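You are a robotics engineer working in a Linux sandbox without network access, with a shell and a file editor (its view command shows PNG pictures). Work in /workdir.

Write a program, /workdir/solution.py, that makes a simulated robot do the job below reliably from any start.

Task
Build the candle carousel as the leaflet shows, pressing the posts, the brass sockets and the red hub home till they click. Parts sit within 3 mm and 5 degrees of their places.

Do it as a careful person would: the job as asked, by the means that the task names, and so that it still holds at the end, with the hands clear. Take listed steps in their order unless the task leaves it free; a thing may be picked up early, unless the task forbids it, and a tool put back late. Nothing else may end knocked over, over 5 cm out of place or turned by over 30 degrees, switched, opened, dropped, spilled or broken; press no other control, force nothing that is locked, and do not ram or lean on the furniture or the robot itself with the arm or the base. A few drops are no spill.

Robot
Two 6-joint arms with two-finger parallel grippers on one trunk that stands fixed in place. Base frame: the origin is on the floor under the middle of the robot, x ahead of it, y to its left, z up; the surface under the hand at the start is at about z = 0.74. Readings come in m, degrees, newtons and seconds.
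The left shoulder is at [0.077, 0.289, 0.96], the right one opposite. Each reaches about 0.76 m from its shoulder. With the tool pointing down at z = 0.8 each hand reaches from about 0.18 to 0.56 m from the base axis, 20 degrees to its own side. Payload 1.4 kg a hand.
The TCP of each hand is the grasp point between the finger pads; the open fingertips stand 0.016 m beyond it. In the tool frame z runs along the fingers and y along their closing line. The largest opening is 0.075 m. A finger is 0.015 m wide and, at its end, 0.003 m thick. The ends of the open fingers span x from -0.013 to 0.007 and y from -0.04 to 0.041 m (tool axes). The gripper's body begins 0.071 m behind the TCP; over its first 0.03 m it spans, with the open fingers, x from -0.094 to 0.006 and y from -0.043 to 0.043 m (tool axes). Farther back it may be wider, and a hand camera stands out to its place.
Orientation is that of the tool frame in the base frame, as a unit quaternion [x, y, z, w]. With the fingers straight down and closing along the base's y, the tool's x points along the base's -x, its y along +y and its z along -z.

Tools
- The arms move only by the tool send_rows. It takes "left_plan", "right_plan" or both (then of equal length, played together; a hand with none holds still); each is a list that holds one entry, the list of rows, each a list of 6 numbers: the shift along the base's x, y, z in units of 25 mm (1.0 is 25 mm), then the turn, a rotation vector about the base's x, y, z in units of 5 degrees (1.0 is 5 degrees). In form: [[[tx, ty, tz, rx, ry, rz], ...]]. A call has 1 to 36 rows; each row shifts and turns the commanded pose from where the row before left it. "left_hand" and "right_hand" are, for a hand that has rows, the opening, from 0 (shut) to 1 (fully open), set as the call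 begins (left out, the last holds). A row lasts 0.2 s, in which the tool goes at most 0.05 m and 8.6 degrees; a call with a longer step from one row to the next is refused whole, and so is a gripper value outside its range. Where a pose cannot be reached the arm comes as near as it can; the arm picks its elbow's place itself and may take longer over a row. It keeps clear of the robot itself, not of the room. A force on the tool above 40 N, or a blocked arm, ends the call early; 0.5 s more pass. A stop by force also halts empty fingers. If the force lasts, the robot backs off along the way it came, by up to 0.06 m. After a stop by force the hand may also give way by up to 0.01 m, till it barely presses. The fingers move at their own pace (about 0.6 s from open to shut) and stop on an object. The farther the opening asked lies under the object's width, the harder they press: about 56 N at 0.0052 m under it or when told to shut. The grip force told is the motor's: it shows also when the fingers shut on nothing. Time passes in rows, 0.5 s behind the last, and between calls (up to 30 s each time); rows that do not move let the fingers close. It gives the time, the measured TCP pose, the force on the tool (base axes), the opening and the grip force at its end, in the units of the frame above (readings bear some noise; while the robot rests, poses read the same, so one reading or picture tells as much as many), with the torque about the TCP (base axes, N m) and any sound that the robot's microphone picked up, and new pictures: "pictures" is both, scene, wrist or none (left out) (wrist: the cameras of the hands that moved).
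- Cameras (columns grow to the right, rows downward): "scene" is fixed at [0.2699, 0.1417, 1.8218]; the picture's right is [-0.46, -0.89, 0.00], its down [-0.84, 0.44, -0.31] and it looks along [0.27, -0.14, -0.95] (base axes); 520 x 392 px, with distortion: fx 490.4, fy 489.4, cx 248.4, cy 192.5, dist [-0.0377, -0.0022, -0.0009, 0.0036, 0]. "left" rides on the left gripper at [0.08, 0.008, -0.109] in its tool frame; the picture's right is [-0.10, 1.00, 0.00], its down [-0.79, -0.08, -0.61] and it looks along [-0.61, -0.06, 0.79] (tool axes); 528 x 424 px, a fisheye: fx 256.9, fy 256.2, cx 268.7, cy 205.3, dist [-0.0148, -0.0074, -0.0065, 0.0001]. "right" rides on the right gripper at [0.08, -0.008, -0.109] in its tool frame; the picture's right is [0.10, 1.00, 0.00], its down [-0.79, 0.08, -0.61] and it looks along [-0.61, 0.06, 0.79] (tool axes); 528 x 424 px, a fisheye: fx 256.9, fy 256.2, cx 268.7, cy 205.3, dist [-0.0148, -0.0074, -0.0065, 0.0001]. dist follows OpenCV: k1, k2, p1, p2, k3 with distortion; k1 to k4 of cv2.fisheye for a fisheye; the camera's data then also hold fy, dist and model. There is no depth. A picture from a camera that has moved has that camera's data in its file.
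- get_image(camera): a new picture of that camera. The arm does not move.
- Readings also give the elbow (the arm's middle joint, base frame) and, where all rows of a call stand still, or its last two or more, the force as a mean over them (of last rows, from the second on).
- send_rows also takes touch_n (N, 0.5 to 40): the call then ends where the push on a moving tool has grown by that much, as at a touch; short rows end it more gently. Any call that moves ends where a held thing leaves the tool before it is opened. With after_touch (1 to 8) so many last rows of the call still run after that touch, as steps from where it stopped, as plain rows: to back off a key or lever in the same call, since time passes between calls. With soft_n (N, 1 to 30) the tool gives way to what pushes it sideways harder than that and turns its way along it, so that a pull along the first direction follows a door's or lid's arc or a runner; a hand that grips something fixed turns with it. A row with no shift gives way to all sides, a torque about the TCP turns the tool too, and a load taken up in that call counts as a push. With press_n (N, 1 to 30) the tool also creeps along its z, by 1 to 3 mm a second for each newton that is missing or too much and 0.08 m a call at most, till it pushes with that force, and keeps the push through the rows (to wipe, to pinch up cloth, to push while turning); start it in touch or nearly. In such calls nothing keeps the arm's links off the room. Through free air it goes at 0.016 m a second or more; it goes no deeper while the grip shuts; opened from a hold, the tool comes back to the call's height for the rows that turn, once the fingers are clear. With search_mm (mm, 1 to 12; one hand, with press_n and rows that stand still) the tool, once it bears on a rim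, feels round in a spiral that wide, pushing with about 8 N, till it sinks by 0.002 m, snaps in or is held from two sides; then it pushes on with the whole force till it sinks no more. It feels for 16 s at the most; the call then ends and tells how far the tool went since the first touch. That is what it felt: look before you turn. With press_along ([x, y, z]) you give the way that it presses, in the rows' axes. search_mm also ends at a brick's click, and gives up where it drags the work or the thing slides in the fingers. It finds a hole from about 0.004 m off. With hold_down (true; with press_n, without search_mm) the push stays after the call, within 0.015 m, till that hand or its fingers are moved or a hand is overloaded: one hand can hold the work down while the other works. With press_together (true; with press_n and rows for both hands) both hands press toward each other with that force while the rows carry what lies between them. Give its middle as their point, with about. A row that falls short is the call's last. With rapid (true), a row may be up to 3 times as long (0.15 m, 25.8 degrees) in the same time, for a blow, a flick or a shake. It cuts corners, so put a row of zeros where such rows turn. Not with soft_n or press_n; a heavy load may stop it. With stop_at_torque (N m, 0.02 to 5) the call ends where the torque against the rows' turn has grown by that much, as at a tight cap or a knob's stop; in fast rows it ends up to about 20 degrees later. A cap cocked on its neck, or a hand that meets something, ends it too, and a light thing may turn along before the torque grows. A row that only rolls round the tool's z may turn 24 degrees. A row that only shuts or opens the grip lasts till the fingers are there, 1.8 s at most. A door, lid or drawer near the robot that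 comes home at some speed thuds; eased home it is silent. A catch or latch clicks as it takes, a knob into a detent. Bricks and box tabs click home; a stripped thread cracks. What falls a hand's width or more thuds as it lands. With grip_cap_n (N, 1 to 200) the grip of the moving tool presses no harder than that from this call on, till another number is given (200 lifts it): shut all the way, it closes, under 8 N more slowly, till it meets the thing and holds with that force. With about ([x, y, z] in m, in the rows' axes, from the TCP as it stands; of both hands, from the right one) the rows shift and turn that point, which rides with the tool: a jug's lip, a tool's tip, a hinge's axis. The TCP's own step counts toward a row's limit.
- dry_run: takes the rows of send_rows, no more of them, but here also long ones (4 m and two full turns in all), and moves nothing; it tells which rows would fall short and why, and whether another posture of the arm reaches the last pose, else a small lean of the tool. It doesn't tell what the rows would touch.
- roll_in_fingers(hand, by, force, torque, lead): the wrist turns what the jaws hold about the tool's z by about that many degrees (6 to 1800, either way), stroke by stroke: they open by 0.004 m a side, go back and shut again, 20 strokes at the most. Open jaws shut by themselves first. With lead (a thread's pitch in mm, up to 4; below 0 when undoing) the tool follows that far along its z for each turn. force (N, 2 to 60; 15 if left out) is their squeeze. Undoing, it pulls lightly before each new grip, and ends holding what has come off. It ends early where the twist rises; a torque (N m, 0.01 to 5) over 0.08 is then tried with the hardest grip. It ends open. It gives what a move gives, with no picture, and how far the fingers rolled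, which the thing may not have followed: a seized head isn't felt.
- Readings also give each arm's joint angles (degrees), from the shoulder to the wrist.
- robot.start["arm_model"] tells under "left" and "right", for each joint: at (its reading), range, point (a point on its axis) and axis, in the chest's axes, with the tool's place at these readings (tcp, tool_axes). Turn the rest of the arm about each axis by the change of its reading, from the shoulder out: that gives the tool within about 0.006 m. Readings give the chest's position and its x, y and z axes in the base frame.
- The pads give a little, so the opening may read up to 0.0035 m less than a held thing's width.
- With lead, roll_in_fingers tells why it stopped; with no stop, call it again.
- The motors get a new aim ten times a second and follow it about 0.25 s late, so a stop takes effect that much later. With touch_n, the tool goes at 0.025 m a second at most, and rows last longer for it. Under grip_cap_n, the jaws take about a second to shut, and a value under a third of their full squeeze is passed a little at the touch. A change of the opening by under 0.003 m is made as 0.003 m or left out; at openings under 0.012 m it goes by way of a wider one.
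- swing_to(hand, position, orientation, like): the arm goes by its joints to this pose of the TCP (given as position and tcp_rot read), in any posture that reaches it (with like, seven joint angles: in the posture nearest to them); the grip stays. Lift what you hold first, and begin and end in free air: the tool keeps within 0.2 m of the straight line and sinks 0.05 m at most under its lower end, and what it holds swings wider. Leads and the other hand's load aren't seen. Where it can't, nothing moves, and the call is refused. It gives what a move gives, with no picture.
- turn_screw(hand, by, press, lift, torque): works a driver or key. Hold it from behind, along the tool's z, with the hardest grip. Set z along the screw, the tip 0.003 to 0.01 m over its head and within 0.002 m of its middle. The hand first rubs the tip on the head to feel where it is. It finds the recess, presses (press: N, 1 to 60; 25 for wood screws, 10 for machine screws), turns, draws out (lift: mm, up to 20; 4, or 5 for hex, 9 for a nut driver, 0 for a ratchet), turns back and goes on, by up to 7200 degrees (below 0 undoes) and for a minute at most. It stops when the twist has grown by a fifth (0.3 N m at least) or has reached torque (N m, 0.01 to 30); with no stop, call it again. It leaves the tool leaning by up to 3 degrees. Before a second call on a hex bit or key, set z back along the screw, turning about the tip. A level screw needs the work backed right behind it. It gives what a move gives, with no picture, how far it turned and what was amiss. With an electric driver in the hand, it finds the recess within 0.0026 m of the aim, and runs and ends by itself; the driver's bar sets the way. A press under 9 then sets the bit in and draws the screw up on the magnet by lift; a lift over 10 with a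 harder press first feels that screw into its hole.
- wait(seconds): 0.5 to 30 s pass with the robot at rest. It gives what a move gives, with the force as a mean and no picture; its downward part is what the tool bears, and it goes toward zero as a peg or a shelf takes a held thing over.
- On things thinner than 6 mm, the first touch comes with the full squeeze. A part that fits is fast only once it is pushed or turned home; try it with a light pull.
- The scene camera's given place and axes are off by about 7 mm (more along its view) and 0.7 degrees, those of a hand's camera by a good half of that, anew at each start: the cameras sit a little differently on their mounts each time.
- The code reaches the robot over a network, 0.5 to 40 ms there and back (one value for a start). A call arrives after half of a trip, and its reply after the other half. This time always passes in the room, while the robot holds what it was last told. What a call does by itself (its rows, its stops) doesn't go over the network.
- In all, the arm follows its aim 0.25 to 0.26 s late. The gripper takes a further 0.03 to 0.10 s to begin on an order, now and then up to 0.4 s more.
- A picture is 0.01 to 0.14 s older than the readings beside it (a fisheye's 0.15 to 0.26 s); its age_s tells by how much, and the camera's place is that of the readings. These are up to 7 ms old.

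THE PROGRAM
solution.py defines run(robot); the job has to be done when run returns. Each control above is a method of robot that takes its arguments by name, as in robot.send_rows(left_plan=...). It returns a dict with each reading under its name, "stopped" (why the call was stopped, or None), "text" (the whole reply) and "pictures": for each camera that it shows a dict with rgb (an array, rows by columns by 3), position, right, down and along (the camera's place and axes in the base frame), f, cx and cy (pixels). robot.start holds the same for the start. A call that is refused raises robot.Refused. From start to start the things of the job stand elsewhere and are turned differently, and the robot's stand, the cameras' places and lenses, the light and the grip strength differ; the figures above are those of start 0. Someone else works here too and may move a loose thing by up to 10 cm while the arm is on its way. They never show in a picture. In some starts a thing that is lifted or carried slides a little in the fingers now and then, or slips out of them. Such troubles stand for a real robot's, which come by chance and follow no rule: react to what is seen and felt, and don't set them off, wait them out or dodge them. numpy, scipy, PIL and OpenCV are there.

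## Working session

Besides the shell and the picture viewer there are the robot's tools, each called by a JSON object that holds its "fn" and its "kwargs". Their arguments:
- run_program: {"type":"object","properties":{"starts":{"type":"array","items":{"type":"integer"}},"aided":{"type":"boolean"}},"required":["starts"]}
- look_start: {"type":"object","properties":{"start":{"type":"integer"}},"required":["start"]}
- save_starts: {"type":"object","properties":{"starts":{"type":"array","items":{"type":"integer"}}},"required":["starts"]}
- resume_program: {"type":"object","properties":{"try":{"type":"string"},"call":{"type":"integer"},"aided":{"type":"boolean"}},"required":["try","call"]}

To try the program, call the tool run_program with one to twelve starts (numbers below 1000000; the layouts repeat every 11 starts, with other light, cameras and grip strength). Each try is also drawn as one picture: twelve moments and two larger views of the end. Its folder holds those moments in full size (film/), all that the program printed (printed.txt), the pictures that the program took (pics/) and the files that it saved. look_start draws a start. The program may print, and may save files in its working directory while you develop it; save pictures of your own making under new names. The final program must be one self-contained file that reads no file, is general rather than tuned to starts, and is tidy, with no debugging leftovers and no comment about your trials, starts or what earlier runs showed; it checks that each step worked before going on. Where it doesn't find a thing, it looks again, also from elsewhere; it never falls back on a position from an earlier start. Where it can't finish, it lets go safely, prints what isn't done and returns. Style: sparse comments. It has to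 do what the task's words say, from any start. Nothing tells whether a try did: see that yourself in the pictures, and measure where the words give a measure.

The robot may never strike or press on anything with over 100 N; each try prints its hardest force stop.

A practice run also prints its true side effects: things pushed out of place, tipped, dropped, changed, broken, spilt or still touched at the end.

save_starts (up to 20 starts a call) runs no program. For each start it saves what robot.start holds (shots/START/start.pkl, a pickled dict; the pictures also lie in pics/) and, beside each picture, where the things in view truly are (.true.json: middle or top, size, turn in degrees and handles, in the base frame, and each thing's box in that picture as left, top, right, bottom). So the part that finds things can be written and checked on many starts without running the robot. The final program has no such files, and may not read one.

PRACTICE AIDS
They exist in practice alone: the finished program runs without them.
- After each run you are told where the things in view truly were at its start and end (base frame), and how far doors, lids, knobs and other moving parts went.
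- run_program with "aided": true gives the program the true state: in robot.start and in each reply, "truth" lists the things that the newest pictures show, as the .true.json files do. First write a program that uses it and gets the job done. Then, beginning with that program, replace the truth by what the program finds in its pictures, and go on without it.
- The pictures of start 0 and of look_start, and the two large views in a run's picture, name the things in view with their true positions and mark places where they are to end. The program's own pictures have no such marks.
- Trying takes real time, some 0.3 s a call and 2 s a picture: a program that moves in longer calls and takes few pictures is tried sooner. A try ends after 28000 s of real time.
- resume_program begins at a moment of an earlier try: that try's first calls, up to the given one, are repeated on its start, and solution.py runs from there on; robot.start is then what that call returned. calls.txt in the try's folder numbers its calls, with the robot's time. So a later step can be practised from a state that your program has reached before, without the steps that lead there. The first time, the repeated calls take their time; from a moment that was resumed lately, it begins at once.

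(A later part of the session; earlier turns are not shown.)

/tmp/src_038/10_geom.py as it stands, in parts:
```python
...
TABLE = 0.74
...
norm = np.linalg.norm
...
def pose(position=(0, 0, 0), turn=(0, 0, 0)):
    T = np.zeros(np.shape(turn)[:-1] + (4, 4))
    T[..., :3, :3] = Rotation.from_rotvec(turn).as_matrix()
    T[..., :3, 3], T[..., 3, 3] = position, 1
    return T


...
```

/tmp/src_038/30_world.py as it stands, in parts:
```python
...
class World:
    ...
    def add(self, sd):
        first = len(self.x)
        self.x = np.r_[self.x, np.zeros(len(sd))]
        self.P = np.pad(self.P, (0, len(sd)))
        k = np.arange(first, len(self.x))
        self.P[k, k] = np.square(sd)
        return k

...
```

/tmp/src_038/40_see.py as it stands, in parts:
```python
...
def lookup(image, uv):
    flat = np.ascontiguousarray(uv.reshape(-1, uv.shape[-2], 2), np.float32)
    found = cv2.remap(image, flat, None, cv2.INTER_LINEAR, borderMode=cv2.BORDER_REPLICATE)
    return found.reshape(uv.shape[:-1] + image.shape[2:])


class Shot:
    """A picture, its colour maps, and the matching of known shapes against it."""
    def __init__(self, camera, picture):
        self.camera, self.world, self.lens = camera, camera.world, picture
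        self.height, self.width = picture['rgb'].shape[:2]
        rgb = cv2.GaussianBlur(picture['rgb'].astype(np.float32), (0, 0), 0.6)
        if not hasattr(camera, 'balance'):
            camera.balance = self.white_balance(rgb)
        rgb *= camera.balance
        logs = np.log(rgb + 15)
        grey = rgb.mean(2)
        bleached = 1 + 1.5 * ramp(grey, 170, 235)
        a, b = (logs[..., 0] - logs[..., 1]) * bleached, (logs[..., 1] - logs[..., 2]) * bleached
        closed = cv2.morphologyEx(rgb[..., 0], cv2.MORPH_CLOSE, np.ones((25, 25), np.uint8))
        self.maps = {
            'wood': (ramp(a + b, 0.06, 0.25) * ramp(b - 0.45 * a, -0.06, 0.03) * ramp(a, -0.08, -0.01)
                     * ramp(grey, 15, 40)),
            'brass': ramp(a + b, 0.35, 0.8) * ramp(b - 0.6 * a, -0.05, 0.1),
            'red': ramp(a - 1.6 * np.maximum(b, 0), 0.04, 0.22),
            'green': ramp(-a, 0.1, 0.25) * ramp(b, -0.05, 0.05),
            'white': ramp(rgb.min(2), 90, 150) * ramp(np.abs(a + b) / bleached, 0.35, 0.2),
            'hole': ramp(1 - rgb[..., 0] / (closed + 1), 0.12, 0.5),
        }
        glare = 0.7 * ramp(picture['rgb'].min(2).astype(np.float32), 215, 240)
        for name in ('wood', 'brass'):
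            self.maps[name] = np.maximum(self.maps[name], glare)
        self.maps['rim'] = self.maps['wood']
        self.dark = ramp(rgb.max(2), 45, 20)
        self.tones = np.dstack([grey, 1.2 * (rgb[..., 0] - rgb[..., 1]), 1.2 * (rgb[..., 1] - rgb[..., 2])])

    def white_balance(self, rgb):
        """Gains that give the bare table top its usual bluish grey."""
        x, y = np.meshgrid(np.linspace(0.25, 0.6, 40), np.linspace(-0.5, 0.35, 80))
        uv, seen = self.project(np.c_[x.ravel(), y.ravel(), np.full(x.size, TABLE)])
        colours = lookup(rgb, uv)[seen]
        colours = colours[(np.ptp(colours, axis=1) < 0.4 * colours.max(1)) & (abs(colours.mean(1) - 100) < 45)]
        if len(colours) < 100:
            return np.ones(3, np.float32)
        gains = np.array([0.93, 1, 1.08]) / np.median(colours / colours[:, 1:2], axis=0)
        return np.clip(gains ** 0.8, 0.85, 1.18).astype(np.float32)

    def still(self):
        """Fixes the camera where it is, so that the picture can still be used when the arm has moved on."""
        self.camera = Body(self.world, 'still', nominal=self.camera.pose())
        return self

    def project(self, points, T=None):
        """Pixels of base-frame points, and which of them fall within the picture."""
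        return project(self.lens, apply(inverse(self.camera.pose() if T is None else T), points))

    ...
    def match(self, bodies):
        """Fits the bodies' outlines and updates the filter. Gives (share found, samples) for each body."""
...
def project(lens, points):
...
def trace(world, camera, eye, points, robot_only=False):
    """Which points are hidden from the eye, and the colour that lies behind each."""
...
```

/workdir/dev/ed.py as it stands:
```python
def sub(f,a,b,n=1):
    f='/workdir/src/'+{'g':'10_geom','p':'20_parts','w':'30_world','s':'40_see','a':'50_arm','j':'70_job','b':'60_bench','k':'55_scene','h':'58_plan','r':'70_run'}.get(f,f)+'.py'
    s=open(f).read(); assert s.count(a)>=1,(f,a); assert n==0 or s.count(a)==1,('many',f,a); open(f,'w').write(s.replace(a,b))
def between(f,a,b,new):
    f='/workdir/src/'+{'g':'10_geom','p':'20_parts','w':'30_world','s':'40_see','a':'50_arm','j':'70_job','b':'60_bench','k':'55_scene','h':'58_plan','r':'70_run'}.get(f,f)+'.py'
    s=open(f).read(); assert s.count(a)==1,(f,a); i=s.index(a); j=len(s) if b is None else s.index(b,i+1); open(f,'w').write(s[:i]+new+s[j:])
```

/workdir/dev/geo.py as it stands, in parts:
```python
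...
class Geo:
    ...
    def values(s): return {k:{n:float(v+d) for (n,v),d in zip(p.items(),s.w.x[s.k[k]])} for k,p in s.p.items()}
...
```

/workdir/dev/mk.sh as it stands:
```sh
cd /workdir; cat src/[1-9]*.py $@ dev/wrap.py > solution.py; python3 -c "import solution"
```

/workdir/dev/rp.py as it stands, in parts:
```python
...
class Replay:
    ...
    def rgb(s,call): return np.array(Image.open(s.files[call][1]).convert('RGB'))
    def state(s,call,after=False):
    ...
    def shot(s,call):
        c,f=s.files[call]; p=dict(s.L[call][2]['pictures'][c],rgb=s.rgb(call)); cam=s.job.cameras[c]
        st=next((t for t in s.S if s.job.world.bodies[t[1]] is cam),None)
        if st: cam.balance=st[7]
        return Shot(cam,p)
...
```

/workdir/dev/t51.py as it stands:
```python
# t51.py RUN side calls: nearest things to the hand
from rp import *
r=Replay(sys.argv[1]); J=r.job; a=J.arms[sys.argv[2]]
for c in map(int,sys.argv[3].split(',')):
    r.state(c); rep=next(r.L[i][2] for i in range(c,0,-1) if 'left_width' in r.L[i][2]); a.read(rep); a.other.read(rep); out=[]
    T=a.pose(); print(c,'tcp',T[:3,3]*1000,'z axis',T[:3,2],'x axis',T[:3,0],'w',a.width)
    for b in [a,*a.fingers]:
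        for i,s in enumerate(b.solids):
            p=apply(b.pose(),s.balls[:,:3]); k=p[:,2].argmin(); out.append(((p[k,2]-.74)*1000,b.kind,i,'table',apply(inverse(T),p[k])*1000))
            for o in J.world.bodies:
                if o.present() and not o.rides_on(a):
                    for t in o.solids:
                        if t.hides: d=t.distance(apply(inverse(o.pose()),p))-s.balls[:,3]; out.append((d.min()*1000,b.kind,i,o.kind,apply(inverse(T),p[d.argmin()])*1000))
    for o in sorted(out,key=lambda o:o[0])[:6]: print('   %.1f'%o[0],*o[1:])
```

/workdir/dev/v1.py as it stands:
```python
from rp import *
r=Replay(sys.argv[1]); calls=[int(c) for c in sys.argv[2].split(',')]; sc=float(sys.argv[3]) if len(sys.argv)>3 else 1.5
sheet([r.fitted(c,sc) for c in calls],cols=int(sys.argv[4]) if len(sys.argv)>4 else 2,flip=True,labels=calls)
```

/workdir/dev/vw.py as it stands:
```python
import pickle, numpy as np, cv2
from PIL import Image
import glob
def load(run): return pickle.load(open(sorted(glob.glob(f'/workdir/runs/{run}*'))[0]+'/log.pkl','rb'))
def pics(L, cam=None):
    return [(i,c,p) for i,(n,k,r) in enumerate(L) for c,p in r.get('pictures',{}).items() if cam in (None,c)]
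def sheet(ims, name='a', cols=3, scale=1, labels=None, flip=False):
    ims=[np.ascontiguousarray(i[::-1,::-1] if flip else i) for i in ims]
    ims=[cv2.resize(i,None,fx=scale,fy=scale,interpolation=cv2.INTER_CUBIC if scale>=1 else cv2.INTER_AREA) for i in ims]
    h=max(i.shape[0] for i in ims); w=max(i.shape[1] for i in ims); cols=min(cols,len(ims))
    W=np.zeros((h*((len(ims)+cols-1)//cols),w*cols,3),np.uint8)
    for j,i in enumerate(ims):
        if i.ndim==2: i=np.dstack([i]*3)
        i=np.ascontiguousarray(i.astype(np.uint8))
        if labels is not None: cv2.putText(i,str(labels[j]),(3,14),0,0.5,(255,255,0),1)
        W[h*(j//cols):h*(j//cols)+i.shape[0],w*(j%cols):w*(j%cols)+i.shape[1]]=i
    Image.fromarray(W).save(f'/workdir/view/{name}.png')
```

```bash
cd /workdir/dev; export OMP_NUM_THREADS=1; python3 - <<'E'
from ed import *
between('s','    def white_balance(self, rgb):','    def still(self):','''    def white_balance(self, rgb):
        """Gains that give the bare table top, the commonest colour there, its usual bluish grey and enough light."""
        x, y = np.meshgrid(np.linspace(0.25, 0.6, 25), np.linspace(-0.5, 0.35, 50))
        points = np.c_[x.ravel(), y.ravel(), np.full(x.size, TABLE)]
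        uv, seen = self.project(points)
        colours = lookup(rgb, uv)[seen & ~trace(self.world, self.camera, self.camera.pose()[:3, 3], points, True)[0]]
        logs = np.log(colours[(np.ptp(colours, axis=1) < 0.4 * colours.max(1)) & (abs(colours.mean(1) - 105) < 80)])
        if len(logs) < 40:
            return None
        tints = np.c_[logs[:, 1] / 0.3, (logs - logs[:, 1:2]) / 0.05]
        alike = norm(tints[:, None] - tints, axis=2) < 1
        table = np.exp(np.median(logs[alike[alike.sum(1).argmax()]], axis=0))
        gains = np.clip((np.array([0.93, 1, 1.08]) * table[1] / table) ** 0.8, 0.85, 1.18)
        return (gains * np.clip(72 / table[1], 1, 2.2)).astype(np.float32)

''')
sub('s','''        if not hasattr(camera, 'balance'):
            camera.balance = self.white_balance(rgb)
        rgb *= camera.balance
''','''        if getattr(camera, 'balance', None) is None:
            camera.balance = self.white_balance(rgb)
        if camera.balance is not None:
            rgb *= camera.balance
''')
E
grep -n "def white_balance" -B3 -A20 ../src/40_see.py | head -40; cat > /tmp/b.py <<'E'
from rp import *
import sys
for run,calls in (('038_start102',(7,11,15,24,26,29,34)),):
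    R=Replay(run); R.state(3); c,f=R.files[3]; cam=R.job.cameras[c]
    sh=Shot(cam,dict(R.L[3][2]['pictures'][c],rgb=R.rgb(3))); new=cam.balance; print(new)
    for call in calls:
        print(call,np.percentile(R.rgb(call).max(2),[99,99.9,100]))
        for bal in ([0.86,1,1.18],new/new[1],new,new*1.2):
            out=[]
            for st in [t for t in R.S if t[0]==call]:
                R.state(call); W=R.job.world
                for b,(p,nom,kn) in zip(W.bodies,st[5]): b.parent=None if p is None else W.bodies[p]; b.nominal=nom; b.known=kn
                W.x=st[3].copy(); cam.balance=np.float32(bal)
                sh=Shot(cam,dict(R.L[call][2]['pictures'][c],rgb=R.rgb(call))); bs=[W.bodies[i] for i in st[2]]
                r=sh.match(bs)
                if r[0][1]>10: out.append('%s %.2f/%d'%(bs[0].kind,*r[0]))
            print('   ',np.round(bal,2),out[:6])
E
PYTHONPATH=.:$PYTHONPATH python3 /tmp/b.py
```

```text
38-        self.dark = ramp(rgb.max(2), 45, 20)
39-        self.tones = np.dstack([grey, 1.2 * (rgb[..., 0] - rgb[..., 1]), 1.2 * (rgb[..., 1] - rgb[..., 2])])
40-
41:    def white_balance(self, rgb):
42-        """Gains that give the bare table top, the commonest colour there, its usual bluish grey and enough light."""
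43-        x, y = np.meshgrid(np.linspace(0.25, 0.6, 25), np.linspace(-0.5, 0.35, 50))
44-        points = np.c_[x.ravel(), y.ravel(), np.full(x.size, TABLE)]
45-        uv, seen = self.project(points)
46-        colours = lookup(rgb, uv)[seen & ~trace(self.world, self.camera, self.camera.pose()[:3, 3], points, True)[0]]
47-        logs = np.log(colours[(np.ptp(colours, axis=1) < 0.4 * colours.max(1)) & (abs(colours.mean(1) - 105) < 80)])
48-        if len(logs) < 40:
49-            return None
50-        tints = np.c_[logs[:, 1] / 0.3, (logs - logs[:, 1:2]) / 0.05]
51-        alike = norm(tints[:, None] - tints, axis=2) < 1
52-        table = np.exp(np.median(logs[alike[alike.sum(1).argmax()]], axis=0))
53-        gains = np.clip((np.array([0.93, 1, 1.08]) * table[1] / table) ** 0.8, 0.85, 1.18)
54-        return (gains * np.clip(72 / table[1], 1, 2.2)).astype(np.float32)
55-
56-    def still(self):
57-        """Fixes the camera where it is, so that the picture can still be used when the arm has moved on."""
58-        self.camera = Body(self.world, 'still', nominal=self.camera.pose())
59-        return self
60-
61-    def project(self, points, T=None):
[1.7  1.69 1.73]
7 [158. 162. 166.]
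    [0.86 1.   1.18] ['base 0.92/98', 'bar 0.88/71', 'tray 0.29/51', 'post 0.55/38']
    [1.01 1.   1.03] ['base 0.91/99', 'bar 0.88/70', 'tray 0.83/52', 'post 0.80/40']
    [1.7  1.69 1.73] ['base 0.91/100', 'bar 0.87/69', 'tray 0.84/55', 'post 0.85/41']
    [2.04 2.02 2.08] ['base 0.91/100', 'bar 0.87/69', 'tray 0.83/58', 'post 0.87/41']
11 [139. 152. 158.]
    [0.86 1.   1.18] ['base 0.75/180', 'rack 0.25/50', 'vane 0.36/38', 'rack 0.25/50', 'vane 0.36/38', 'turntable 0.48/113']
    [1.01 1.   1.03] ['base 0.90/180', 'rack 0.84/48', 'vane 0.88/38', 'rack 0.84/48', 'vane 0.88/38', 'turntable 0.73/111']
    [1.7  1.69 1.73] ['base 0.91/180', 'rack 0.84/48', 'vane 0.87/38', 'rack 0.83/48', 'vane 0.87/38', 'turntable 0.75/111']
    [2.04 2.02 2.08] ['base 0.90/180', 'rack 0.84/48', 'vane 0.87/38', 'rack 0.85/48', 'vane 0.87/38', 'turntable 0.76/111']
15 [154. 159. 172.]
    [0.86 1.   1.18] ['base 0.88/139', 'turntable 0.42/30', 'turntable 0.42/30', 'bar 0.92/94']
    [1.01 1.   1.03] ['base 0.90/141', 'turntable 0.50/30', 'turntable 0.50/30', 'bar 0.92/98']
    [1.7  1.69 1.73] ['base 0.91/143', 'turntable 0.54/30', 'turntable 0.54/30', 'bar 0.92/115']
    [2.04 2.02 2.08] ['base 0.91/143', 'turntable 0.59/30', 'turntable 0.59/30', 'bar 0.92/119']
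24 [156. 162. 166.]
    [0.86 1.   1.18] ['base 0.69/153']
    [1.01 1.   1.03] ['base 0.85/153']
    [1.7  1.69 1.73] ['base 0.86/154']
    [2.04 2.02 2.08] ['base 0.84/154']
26 [162. 169. 174.]
    [0.86 1.   1.18] ['base 0.61/135', 'base 0.60/135']
    [1.01 1.   1.03] ['base 0.79/135', 'base 0.79/135']
    [1.7  1.69 1.73] ['base 0.80/135', 'base 0.80/135']
    [2.04 2.02 2.08] ['base 0.78/135', 'base 0.78/135']
29 [147. 154. 159.]
    [0.86 1.   1.18] ['base 0.29/69', 'base 0.29/69']
    [1.01 1.   1.03] ['base 0.68/70', 'base 0.68/70']
    [1.7  1.69 1.73] ['base 0.76/70', 'base 0.76/70']
    [2.04 2.02 2.08] ['base 0.76/70', 'base 0.76/70']
34 [154. 161. 165.]
    [0.86 1.   1.18] ['base 0.31/67', 'base 0.31/67', 'turntable 0.58/75', 'turntable 0.58/75']
    [1.01 1.   1.03] ['base 0.71/68', 'base 0.71/68', 'turntable 0.80/74', 'turntable 0.80/74']
    [1.7  1.69 1.73] ['base 0.79/68', 'base 0.79/68', 'turntable 0.81/75', 'turntable 0.81/75', 'hub 0.85/10']
    [2.04 2.02 2.08] ['base 0.78/68', 'base 0.77/68', 'turntable 0.77/75', 'turntable 0.77/75', 'hub 0.84/11']
```

```bash
cd /workdir/dev; export OMP_NUM_THREADS=1; python3 - <<'E'
from ed import *
sub('s','''        if getattr(camera, 'balance', None) is None:
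            camera.balance = self.white_balance(rgb)
        if camera.balance is not None:
            rgb *= camera.balance
''','''        if not hasattr(camera, 'balance'):
            camera.balance = self.white_balance(rgb)
        rgb *= camera.balance
''')
sub('s','''        if len(logs) < 40:
            return None
''','''        if len(logs) < 40:
            return np.ones(3, np.float32)
''')
E
cat > /tmp/c.py <<'E'
from rp import *
seen=set(); out=[]
for d in sorted(glob.glob('/workdir/runs/03*'))[::-1]:
    st=d.split('start')[-1]
    if st in seen or not st.isdigit(): continue
    try: R=Replay(d.split('/')[-1])
    except Exception as e: continue
    if R.L[1][0]=='': continue
    seen.add(st)
    for cam in ('left','right','scene'):
        calls=[i for i,(c,f) in sorted(R.files.items()) if c==cam]
        if not calls: continue
        try: R.state(calls[0]); sh=R.shot(calls[0])
        except Exception as e: continue
        new=sh.white_balance(cv2.GaussianBlur(sh.lens['rgb'].astype(np.float32),(0,0),0.6))
        out.append((np.abs(new-sh.camera.balance).max(),st,cam,calls[0],new,sh.camera.balance))
print(len(out))
for o in sorted(out,key=lambda o:-o[0])[:12]: print(o[1:])
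E
PYTHONPATH=.:$PYTHONPATH python3 /tmp/c.py; for s in 108 109 111; do grep -E "TROUBLE|discovered|turn over" ../runs/038_start$s/notes.txt | cut -c1-170; done
```

```text
144
('102', 'right', 3, array([1.7 , 1.69, 1.73], dtype=float32), array([0.86, 1.  , 1.18], dtype=float32))
('73', 'right', 3, array([1.32, 1.31, 1.33], dtype=float32), array([0.94, 1.  , 1.11], dtype=float32))
('83', 'left', 5, array([1.03, 1.06, 1.09], dtype=float32), array([0.95, 1.  , 1.03], dtype=float32))
('74', 'right', 3, array([1.  , 1.03, 1.06], dtype=float32), array([0.96, 1.  , 1.03], dtype=float32))
('93', 'right', 3, array([1.05, 1.02, 1.01], dtype=float32), array([1.03, 1.  , 0.99], dtype=float32))
('91', 'scene', 356, array([0.99, 1.  , 1.04], dtype=float32), array([0.98, 1.  , 1.06], dtype=float32))
('59', 'scene', 63, array([1.01, 1.  , 1.01], dtype=float32), array([1.01, 1.  , 1.03], dtype=float32))
('75', 'right', 3, array([1.01, 1.01, 1.02], dtype=float32), array([1.  , 1.  , 1.01], dtype=float32))
('104', 'right', 3, array([0.98, 1.  , 1.04], dtype=float32), array([0.98, 1.  , 1.05], dtype=float32))
('85', 'left', 5, array([1.04, 1.  , 0.97], dtype=float32), array([1.03, 1.  , 0.98], dtype=float32))
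('60', 'scene', 63, array([1.02, 1.  , 1.01], dtype=float32), array([1.01, 1.  , 1.03], dtype=float32))
('84', 'scene', 989, array([0.99, 1.  , 1.  ], dtype=float32), array([0.97, 1.  , 1.01], dtype=float32))
887 TROUBLE the left arm fell short: the arm would meet the robot's body follow _sd send
17 TROUBLE the base is not where it was drag grasp look
623 TROUBLE the hub has moved take grasp look
```

```bash
cd /workdir/dev; export OMP_NUM_THREADS=1; awk '$1>=8 && $1<=40' ../runs/038_start109/notes.txt | cut -c1-150 | grep -vE "fit (left|scene) (rack|tray|hub|turn|bar)"; python3 t51.py 038_start109 right 17 2>&1 | tail -3;  python3 v1.py 038_start109 12,14,17 1 3
```

```text
9   fit left base:0.81/97 s0.9
9   fit left vane:0.84/45 vane:0.85/46 vane:0.87/44 vane:0.89/45 vane:0.89/50 vane:0.89/57 s2.0
9 route 2 0 1
11   fit right base:0.90/177 s0.5
11   fit right tray:0.89/57 post:0.87/57 post:0.90/58 cand:0.92/18 tree:0.89/23 tree:0.85/22 tree:0.84/19 sock:0.79/9 s1.5
11   fit right rack:0.85/59 vane:0.87/41 vane:0.84/27 vane:0.81/24 vane:0.75/21 vane:0.74/17 vane:0.67/25 s1.5
11   fit right turn:0.70/74 s2.2
11   fit right bar:0.91/8 s0.2
11 route 2 0 1
13   fit left base:0.83/143 s1.3
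13 STEP 0 post cpu 15 wall 87
13 draw [-33.0 -12.7 0.0] pin 7.33 0.0354 7.53e-10
15 route 2 0 1
17   fit right base:0.12/150 s1.9
17   fit right base:0.11/150 s1.3
17   fit right base:0.16/125 s1.1
17 find base [0.44 -0.03 0.74] 0.162 [0.162]
17 TROUBLE the base is not where it was drag grasp look
20   fit scene base:0.92/82 s0.1
20 find base [0.41 -0.06 0.74] 0.92 [0.92]
21   fit left base:0.82/155 s2.3
22   fit right base:0.90/97 s2.2
22   fit right vane:0.80/36 vane:0.43/9 vane:0.39/7 vane:0.27/6 vane:0.48/7 vane:0.70/15 s2.8
22   fit right turn:0.67/179 s2.3
22   fit right hub:0.86/29 s1.6
22 draw [45.4 6.6 0.0] pin 7.24 0.0459 2.62e-09
22 draw [22.7 3.3 0.0] pin 7.22 0.0459 0.023
24 route 2 0 1
26   fit right base:0.84/153 s1.2
28   fit right base:0.76/139 s3.2
33   fit right base:0.72/91 s2.0
35 grip miss [0.22 0.10 0.55 -0.32 -0.25 0.00]
37 width 0.0056
   43.3 finger 1 pin [  7.   -10.25  -3.  ]
   50.1 hand 2 base [  90.48    6.32 -101.89]
   57.3 finger 0 base [ 7.   10.25 16.  ]Traceback (most recent call last):
  File "/workdir/dev/v1.py", line 3, in <module>
    sheet([r.fitted(c,sc) for c in calls],cols=int(sys.argv[4]) if len(sys.argv)>4 else 2,flip=True,labels=calls)
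           ~~~~~~~~^^^^^^
  File "/workdir/dev/rp.py", line 32, in fitted
    im=cv2.resize(s.rgb(call),None,fx=scale,fy=scale,interpolation=cv2.INTER_CUBIC)
                  ~~~~~^^^^^^
  File "/workdir/dev/rp.py", line 15, in rgb
    def rgb(s,call): return np.array(Image.open(s.files[call][1]).convert('RGB'))
                                                ~~~~~~~^^^^^^
KeyError: 12
```

{"fn": "save_starts", "kwargs": {"starts": [200,201,202,203,204,205,206,207,208,209,210,211,212,213,214,215,216,217,218,219]}}

```text
shots/200: start.pkl, pics/000_scene.true.json, pics/000_right.true.json, pics/000_left.true.json
shots/201: start.pkl, pics/000_scene.true.json, pics/000_right.true.json, pics/000_left.true.json
shots/202: start.pkl, pics/000_scene.true.json, pics/000_right.true.json, pics/000_left.true.json
shots/203: start.pkl, pics/000_scene.true.json, pics/000_right.true.json, pics/000_left.true.json
shots/204: start.pkl, pics/000_scene.true.json, pics/000_right.true.json, pics/000_left.true.json
shots/205: start.pkl, pics/000_scene.true.json, pics/000_right.true.json, pics/000_left.true.json
shots/206: start.pkl, pics/000_scene.true.json, pics/000_right.true.json, pics/000_left.true.json
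shots/207: start.pkl, pics/000_scene.true.json, pics/000_right.true.json, pics/000_left.true.json
shots/208: start.pkl, pics/000_scene.true.json, pics/000_right.true.json, pics/000_left.true.json
shots/209: start.pkl, pics/000_scene.true.json, pics/000_right.true.json, pics/000_left.true.json
shots/210: start.pkl, pics/000_scene.true.json, pics/000_right.true.json, pics/000_left.true.json
shots/211: start.pkl, pics/000_scene.true.json, pics/000_right.true.json, pics/000_left.true.json
shots/212: start.pkl, pics/000_scene.true.json, pics/000_right.true.json, pics/000_left.true.json
shots/213: start.pkl, pics/000_scene.true.json, pics/000_right.true.json, pics/000_left.true.json
shots/214: start.pkl, pics/000_scene.true.json, pics/000_right.true.json, pics/000_left.true.json
shots/215: start.pkl, pics/000_scene.true.json, pics/000_right.true.json, pics/000_left.true.json
shots/216: start.pkl, pics/000_scene.true.json, pics/000_right.true.json, pics/000_left.true.json
shots/217: start.pkl, pics/000_scene.true.json, pics/000_right.true.json, pics/000_left.true.json
shots/218: start.pkl, pics/000_scene.true.json, pics/000_right.true.json, pics/000_left.true.json
shots/219: start.pkl, pics/000_scene.true.json, pics/000_right.true.json, pics/000_left.true.json
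```

{"fn": "save_starts", "kwargs": {"starts": [220,221,222,223,224,225,226,227,228,229,230,231,232,233,234,235,236,237,238,239]}}

```text
shots/220: start.pkl, pics/000_scene.true.json, pics/000_right.true.json, pics/000_left.true.json
shots/221: start.pkl, pics/000_scene.true.json, pics/000_right.true.json, pics/000_left.true.json
shots/222: start.pkl, pics/000_scene.true.json, pics/000_right.true.json, pics/000_left.true.json
shots/223: start.pkl, pics/000_scene.true.json, pics/000_right.true.json, pics/000_left.true.json
shots/224: start.pkl, pics/000_scene.true.json, pics/000_right.true.json, pics/000_left.true.json
shots/225: start.pkl, pics/000_scene.true.json, pics/000_right.true.json, pics/000_left.true.json
shots/226: start.pkl, pics/000_scene.true.json, pics/000_right.true.json, pics/000_left.true.json
shots/227: start.pkl, pics/000_scene.true.json, pics/000_right.true.json, pics/000_left.true.json
shots/228: start.pkl, pics/000_scene.true.json, pics/000_right.true.json, pics/000_left.true.json
shots/229: start.pkl, pics/000_scene.true.json, pics/000_right.true.json, pics/000_left.true.json
shots/230: start.pkl, pics/000_scene.true.json, pics/000_right.true.json, pics/000_left.true.json
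shots/231: start.pkl, pics/000_scene.true.json, pics/000_right.true.json, pics/000_left.true.json
shots/232: start.pkl, pics/000_scene.true.json, pics/000_right.true.json, pics/000_left.true.json
shots/233: start.pkl, pics/000_scene.true.json, pics/000_right.true.json, pics/000_left.true.json
shots/234: start.pkl, pics/000_scene.true.json, pics/000_right.true.json, pics/000_left.true.json
shots/235: start.pkl, pics/000_scene.true.json, pics/000_right.true.json, pics/000_left.true.json
shots/236: start.pkl, pics/000_scene.true.json, pics/000_right.true.json, pics/000_left.true.json
shots/237: start.pkl, pics/000_scene.true.json, pics/000_right.true.json, pics/000_left.true.json
shots/238: start.pkl, pics/000_scene.true.json, pics/000_right.true.json, pics/000_left.true.json
shots/239: start.pkl, pics/000_scene.true.json, pics/000_right.true.json, pics/000_left.true.json
```

{"fn": "save_starts", "kwargs": {"starts": [240,241,242,243,244,245,246,247,248,249,250,251,252,253,254,255,256,257,258,259]}}

```text
shots/240: start.pkl, pics/000_scene.true.json, pics/000_right.true.json, pics/000_left.true.json
shots/241: start.pkl, pics/000_scene.true.json, pics/000_right.true.json, pics/000_left.true.json
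shots/242: start.pkl, pics/000_scene.true.json, pics/000_right.true.json, pics/000_left.true.json
shots/243: start.pkl, pics/000_scene.true.json, pics/000_right.true.json, pics/000_left.true.json
shots/244: start.pkl, pics/000_scene.true.json, pics/000_right.true.json, pics/000_left.true.json
shots/245: start.pkl, pics/000_scene.true.json, pics/000_right.true.json, pics/000_left.true.json
shots/246: start.pkl, pics/000_scene.true.json, pics/000_right.true.json, pics/000_left.true.json
shots/247: start.pkl, pics/000_scene.true.json, pics/000_right.true.json, pics/000_left.true.json
shots/248: start.pkl, pics/000_scene.true.json, pics/000_right.true.json, pics/000_left.true.json
shots/249: start.pkl, pics/000_scene.true.json, pics/000_right.true.json, pics/000_left.true.json
shots/250: start.pkl, pics/000_scene.true.json, pics/000_right.true.json, pics/000_left.true.json
shots/251: start.pkl, pics/000_scene.true.json, pics/000_right.true.json, pics/000_left.true.json
shots/252: start.pkl, pics/000_scene.true.json, pics/000_right.true.json, pics/000_left.true.json
shots/253: start.pkl, pics/000_scene.true.json, pics/000_right.true.json, pics/000_left.true.json
shots/254: start.pkl, pics/000_scene.true.json, pics/000_right.true.json, pics/000_left.true.json
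shots/255: start.pkl, pics/000_scene.true.json, pics/000_right.true.json, pics/000_left.true.json
shots/256: start.pkl, pics/000_scene.true.json, pics/000_right.true.json, pics/000_left.true.json
shots/257: start.pkl, pics/000_scene.true.json, pics/000_right.true.json, pics/000_left.true.json
shots/258: start.pkl, pics/000_scene.true.json, pics/000_right.true.json, pics/000_left.true.json
shots/259: start.pkl, pics/000_scene.true.json, pics/000_right.true.json, pics/000_left.true.json
```

{"fn": "save_starts", "kwargs": {"starts": [260,261,262,263,264,265,266,267,268,269,270,271,272,273,274,275,276,277,278,279]}}

```text
shots/260: start.pkl, pics/000_scene.true.json, pics/000_right.true.json, pics/000_left.true.json
shots/261: start.pkl, pics/000_scene.true.json, pics/000_right.true.json, pics/000_left.true.json
shots/262: start.pkl, pics/000_scene.true.json, pics/000_right.true.json, pics/000_left.true.json
shots/263: start.pkl, pics/000_scene.true.json, pics/000_right.true.json, pics/000_left.true.json
shots/264: start.pkl, pics/000_scene.true.json, pics/000_right.true.json, pics/000_left.true.json
shots/265: start.pkl, pics/000_scene.true.json, pics/000_right.true.json, pics/000_left.true.json
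shots/266: start.pkl, pics/000_scene.true.json, pics/000_right.true.json, pics/000_left.true.json
shots/267: start.pkl, pics/000_scene.true.json, pics/000_right.true.json, pics/000_left.true.json
shots/268: start.pkl, pics/000_scene.true.json, pics/000_right.true.json, pics/000_left.true.json
shots/269: start.pkl, pics/000_scene.true.json, pics/000_right.true.json, pics/000_left.true.json
shots/270: start.pkl, pics/000_scene.true.json, pics/000_right.true.json, pics/000_left.true.json
shots/271: start.pkl, pics/000_scene.true.json, pics/000_right.true.json, pics/000_left.true.json
shots/272: start.pkl, pics/000_scene.true.json, pics/000_right.true.json, pics/000_left.true.json
shots/273: start.pkl, pics/000_scene.true.json, pics/000_right.true.json, pics/000_left.true.json
shots/274: start.pkl, pics/000_scene.true.json, pics/000_right.true.json, pics/000_left.true.json
shots/275: start.pkl, pics/000_scene.true.json, pics/000_right.true.json, pics/000_left.true.json
shots/276: start.pkl, pics/000_scene.true.json, pics/000_right.true.json, pics/000_left.true.json
shots/277: start.pkl, pics/000_scene.true.json, pics/000_right.true.json, pics/000_left.true.json
shots/278: start.pkl, pics/000_scene.true.json, pics/000_right.true.json, pics/000_left.true.json
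shots/279: start.pkl, pics/000_scene.true.json, pics/000_right.true.json, pics/000_left.true.json
```

{"fn": "save_starts", "kwargs": {"starts": [280,281,282,283,284,285,286,287,288,289,290,291,292,293,294,295,296,297,298,299]}}

```text
shots/280: start.pkl, pics/000_scene.true.json, pics/000_right.true.json, pics/000_left.true.json
shots/281: start.pkl, pics/000_scene.true.json, pics/000_right.true.json, pics/000_left.true.json
shots/282: start.pkl, pics/000_scene.true.json, pics/000_right.true.json, pics/000_left.true.json
shots/283: start.pkl, pics/000_scene.true.json, pics/000_right.true.json, pics/000_left.true.json
shots/284: start.pkl, pics/000_scene.true.json, pics/000_right.true.json, pics/000_left.true.json
shots/285: start.pkl, pics/000_scene.true.json, pics/000_right.true.json, pics/000_left.true.json
shots/286: start.pkl, pics/000_scene.true.json, pics/000_right.true.json, pics/000_left.true.json
shots/287: start.pkl, pics/000_scene.true.json, pics/000_right.true.json, pics/000_left.true.json
shots/288: start.pkl, pics/000_scene.true.json, pics/000_right.true.json, pics/000_left.true.json
shots/289: start.pkl, pics/000_scene.true.json, pics/000_right.true.json, pics/000_left.true.json
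shots/290: start.pkl, pics/000_scene.true.json, pics/000_right.true.json, pics/000_left.true.json
shots/291: start.pkl, pics/000_scene.true.json, pics/000_right.true.json, pics/000_left.true.json
shots/292: start.pkl, pics/000_scene.true.json, pics/000_right.true.json, pics/000_left.true.json
shots/293: start.pkl, pics/000_scene.true.json, pics/000_right.true.json, pics/000_left.true.json
shots/294: start.pkl, pics/000_scene.true.json, pics/000_right.true.json, pics/000_left.true.json
shots/295: start.pkl, pics/000_scene.true.json, pics/000_right.true.json, pics/000_left.true.json
shots/296: start.pkl, pics/000_scene.true.json, pics/000_right.true.json, pics/000_left.true.json
shots/297: start.pkl, pics/000_scene.true.json, pics/000_right.true.json, pics/000_left.true.json
shots/298: start.pkl, pics/000_scene.true.json, pics/000_right.true.json, pics/000_left.true.json
shots/299: start.pkl, pics/000_scene.true.json, pics/000_right.true.json, pics/000_left.true.json
```

```bash
cd /workdir/dev; export OMP_NUM_THREADS=1; cat > t64.py <<'E'
# camera statistics of the saved starts (and of the runs so far)
from lib import *
rows={}
def stats(get):
    out={}
    for cam in ('left','right','scene'):
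        rgb=get(cam).astype(np.float32); g=rgb.mean(2)
        ok=cv2.GaussianBlur(g,(0,0),3)>18
        hp=g-cv2.medianBlur(g,5); flat=ok&(cv2.GaussianBlur(np.abs(g-cv2.GaussianBlur(g,(0,0),3)),(0,0),4)<3)
        lap=lambda s:np.percentile(np.abs(cv2.GaussianBlur(g,(0,0),s)-cv2.GaussianBlur(g,(0,0),2*s))[ok],99)
        m=rgb[ok].mean(0)
        out[cam]=[np.log(np.percentile(g[ok],60)),np.log(m[0]/m[1]),np.log(m[2]/m[1]),np.sqrt((hp[flat]**2).mean())/np.percentile(g[ok],60)*100,lap(0.6)/lap(2),(g>250).mean()]
    return out
for d in glob.glob('/workdir/shots/2??'):
    rows[int(d[-3:])]=stats(lambda c:np.array(Image.open(f'{d}/pics/000_{c}.png').convert('RGB')))
done={}
for d in glob.glob('/workdir/runs/03*_start*'):
    try: done[int(d.split('start')[-1])]=stats(lambda c:np.array(Image.open(f'{d}/pics/000_{c}.png').convert('RGB')))
    except Exception: pass
names=['bright','red','blue','noise','sharp','blown']
for cam in ('left','right'):
    K=sorted(rows); A=np.array([rows[k][cam] for k in K]); D=np.array([v[cam] for v in done.values()])
    for j,n in enumerate(names):
        o=A[:,j].argsort(); print(cam,n,'run range %.2f %.2f'%(D[:,j].min(),D[:,j].max()),'| low',*['%d:%.2f'%(K[i],A[i,j]) for i in o[:3]],'| high',*['%d:%.2f'%(K[i],A[i,j]) for i in o[-3:]])
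E
python3 t64.py
```

```text
left bright run range 4.47 5.13 | low 263:4.49 206:4.54 218:4.54 | high 205:5.10 288:5.15 209:5.15
left red run range -0.03 0.17 | low 297:-0.10 285:-0.03 245:-0.03 | high 253:0.12 216:0.14 286:0.14
left blue run range -0.19 -0.01 | low 216:-0.18 253:-0.16 209:-0.16 | high 215:-0.03 285:-0.02 297:0.01
left noise run range 0.56 2.49 | low 288:0.49 293:0.60 209:0.60 | high 256:1.98 243:2.12 206:2.29
left sharp run range 0.43 0.89 | low 218:0.43 232:0.43 257:0.45 | high 279:0.86 269:0.86 235:0.86
left blown run range 0.00 0.04 | low 203:0.00 206:0.00 215:0.00 | high 213:0.02 224:0.04 266:0.05
right bright run range 4.22 4.92 | low 285:4.34 203:4.48 284:4.49 | high 215:4.83 288:4.85 239:5.01
right red run range -0.10 0.05 | low 203:-0.17 294:-0.11 208:-0.08 | high 283:0.05 243:0.06 214:0.06
right blue run range -0.08 0.05 | low 298:-0.08 207:-0.08 220:-0.05 | high 275:0.06 204:0.08 203:0.09
right noise run range 0.66 2.39 | low 286:0.68 220:0.69 204:0.73 | high 225:2.18 257:2.23 294:2.35
right sharp run range 0.43 0.91 | low 273:0.41 230:0.42 284:0.43 | high 239:0.89 205:0.91 223:0.91
right blown run range 0.00 0.03 | low 203:0.00 204:0.00 206:0.00 | high 208:0.02 255:0.02 239:0.07
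```

```bash
cd /workdir/dev; sh mk.sh; cp -r ../src /tmp/src_039
```

```text
(no output)
```

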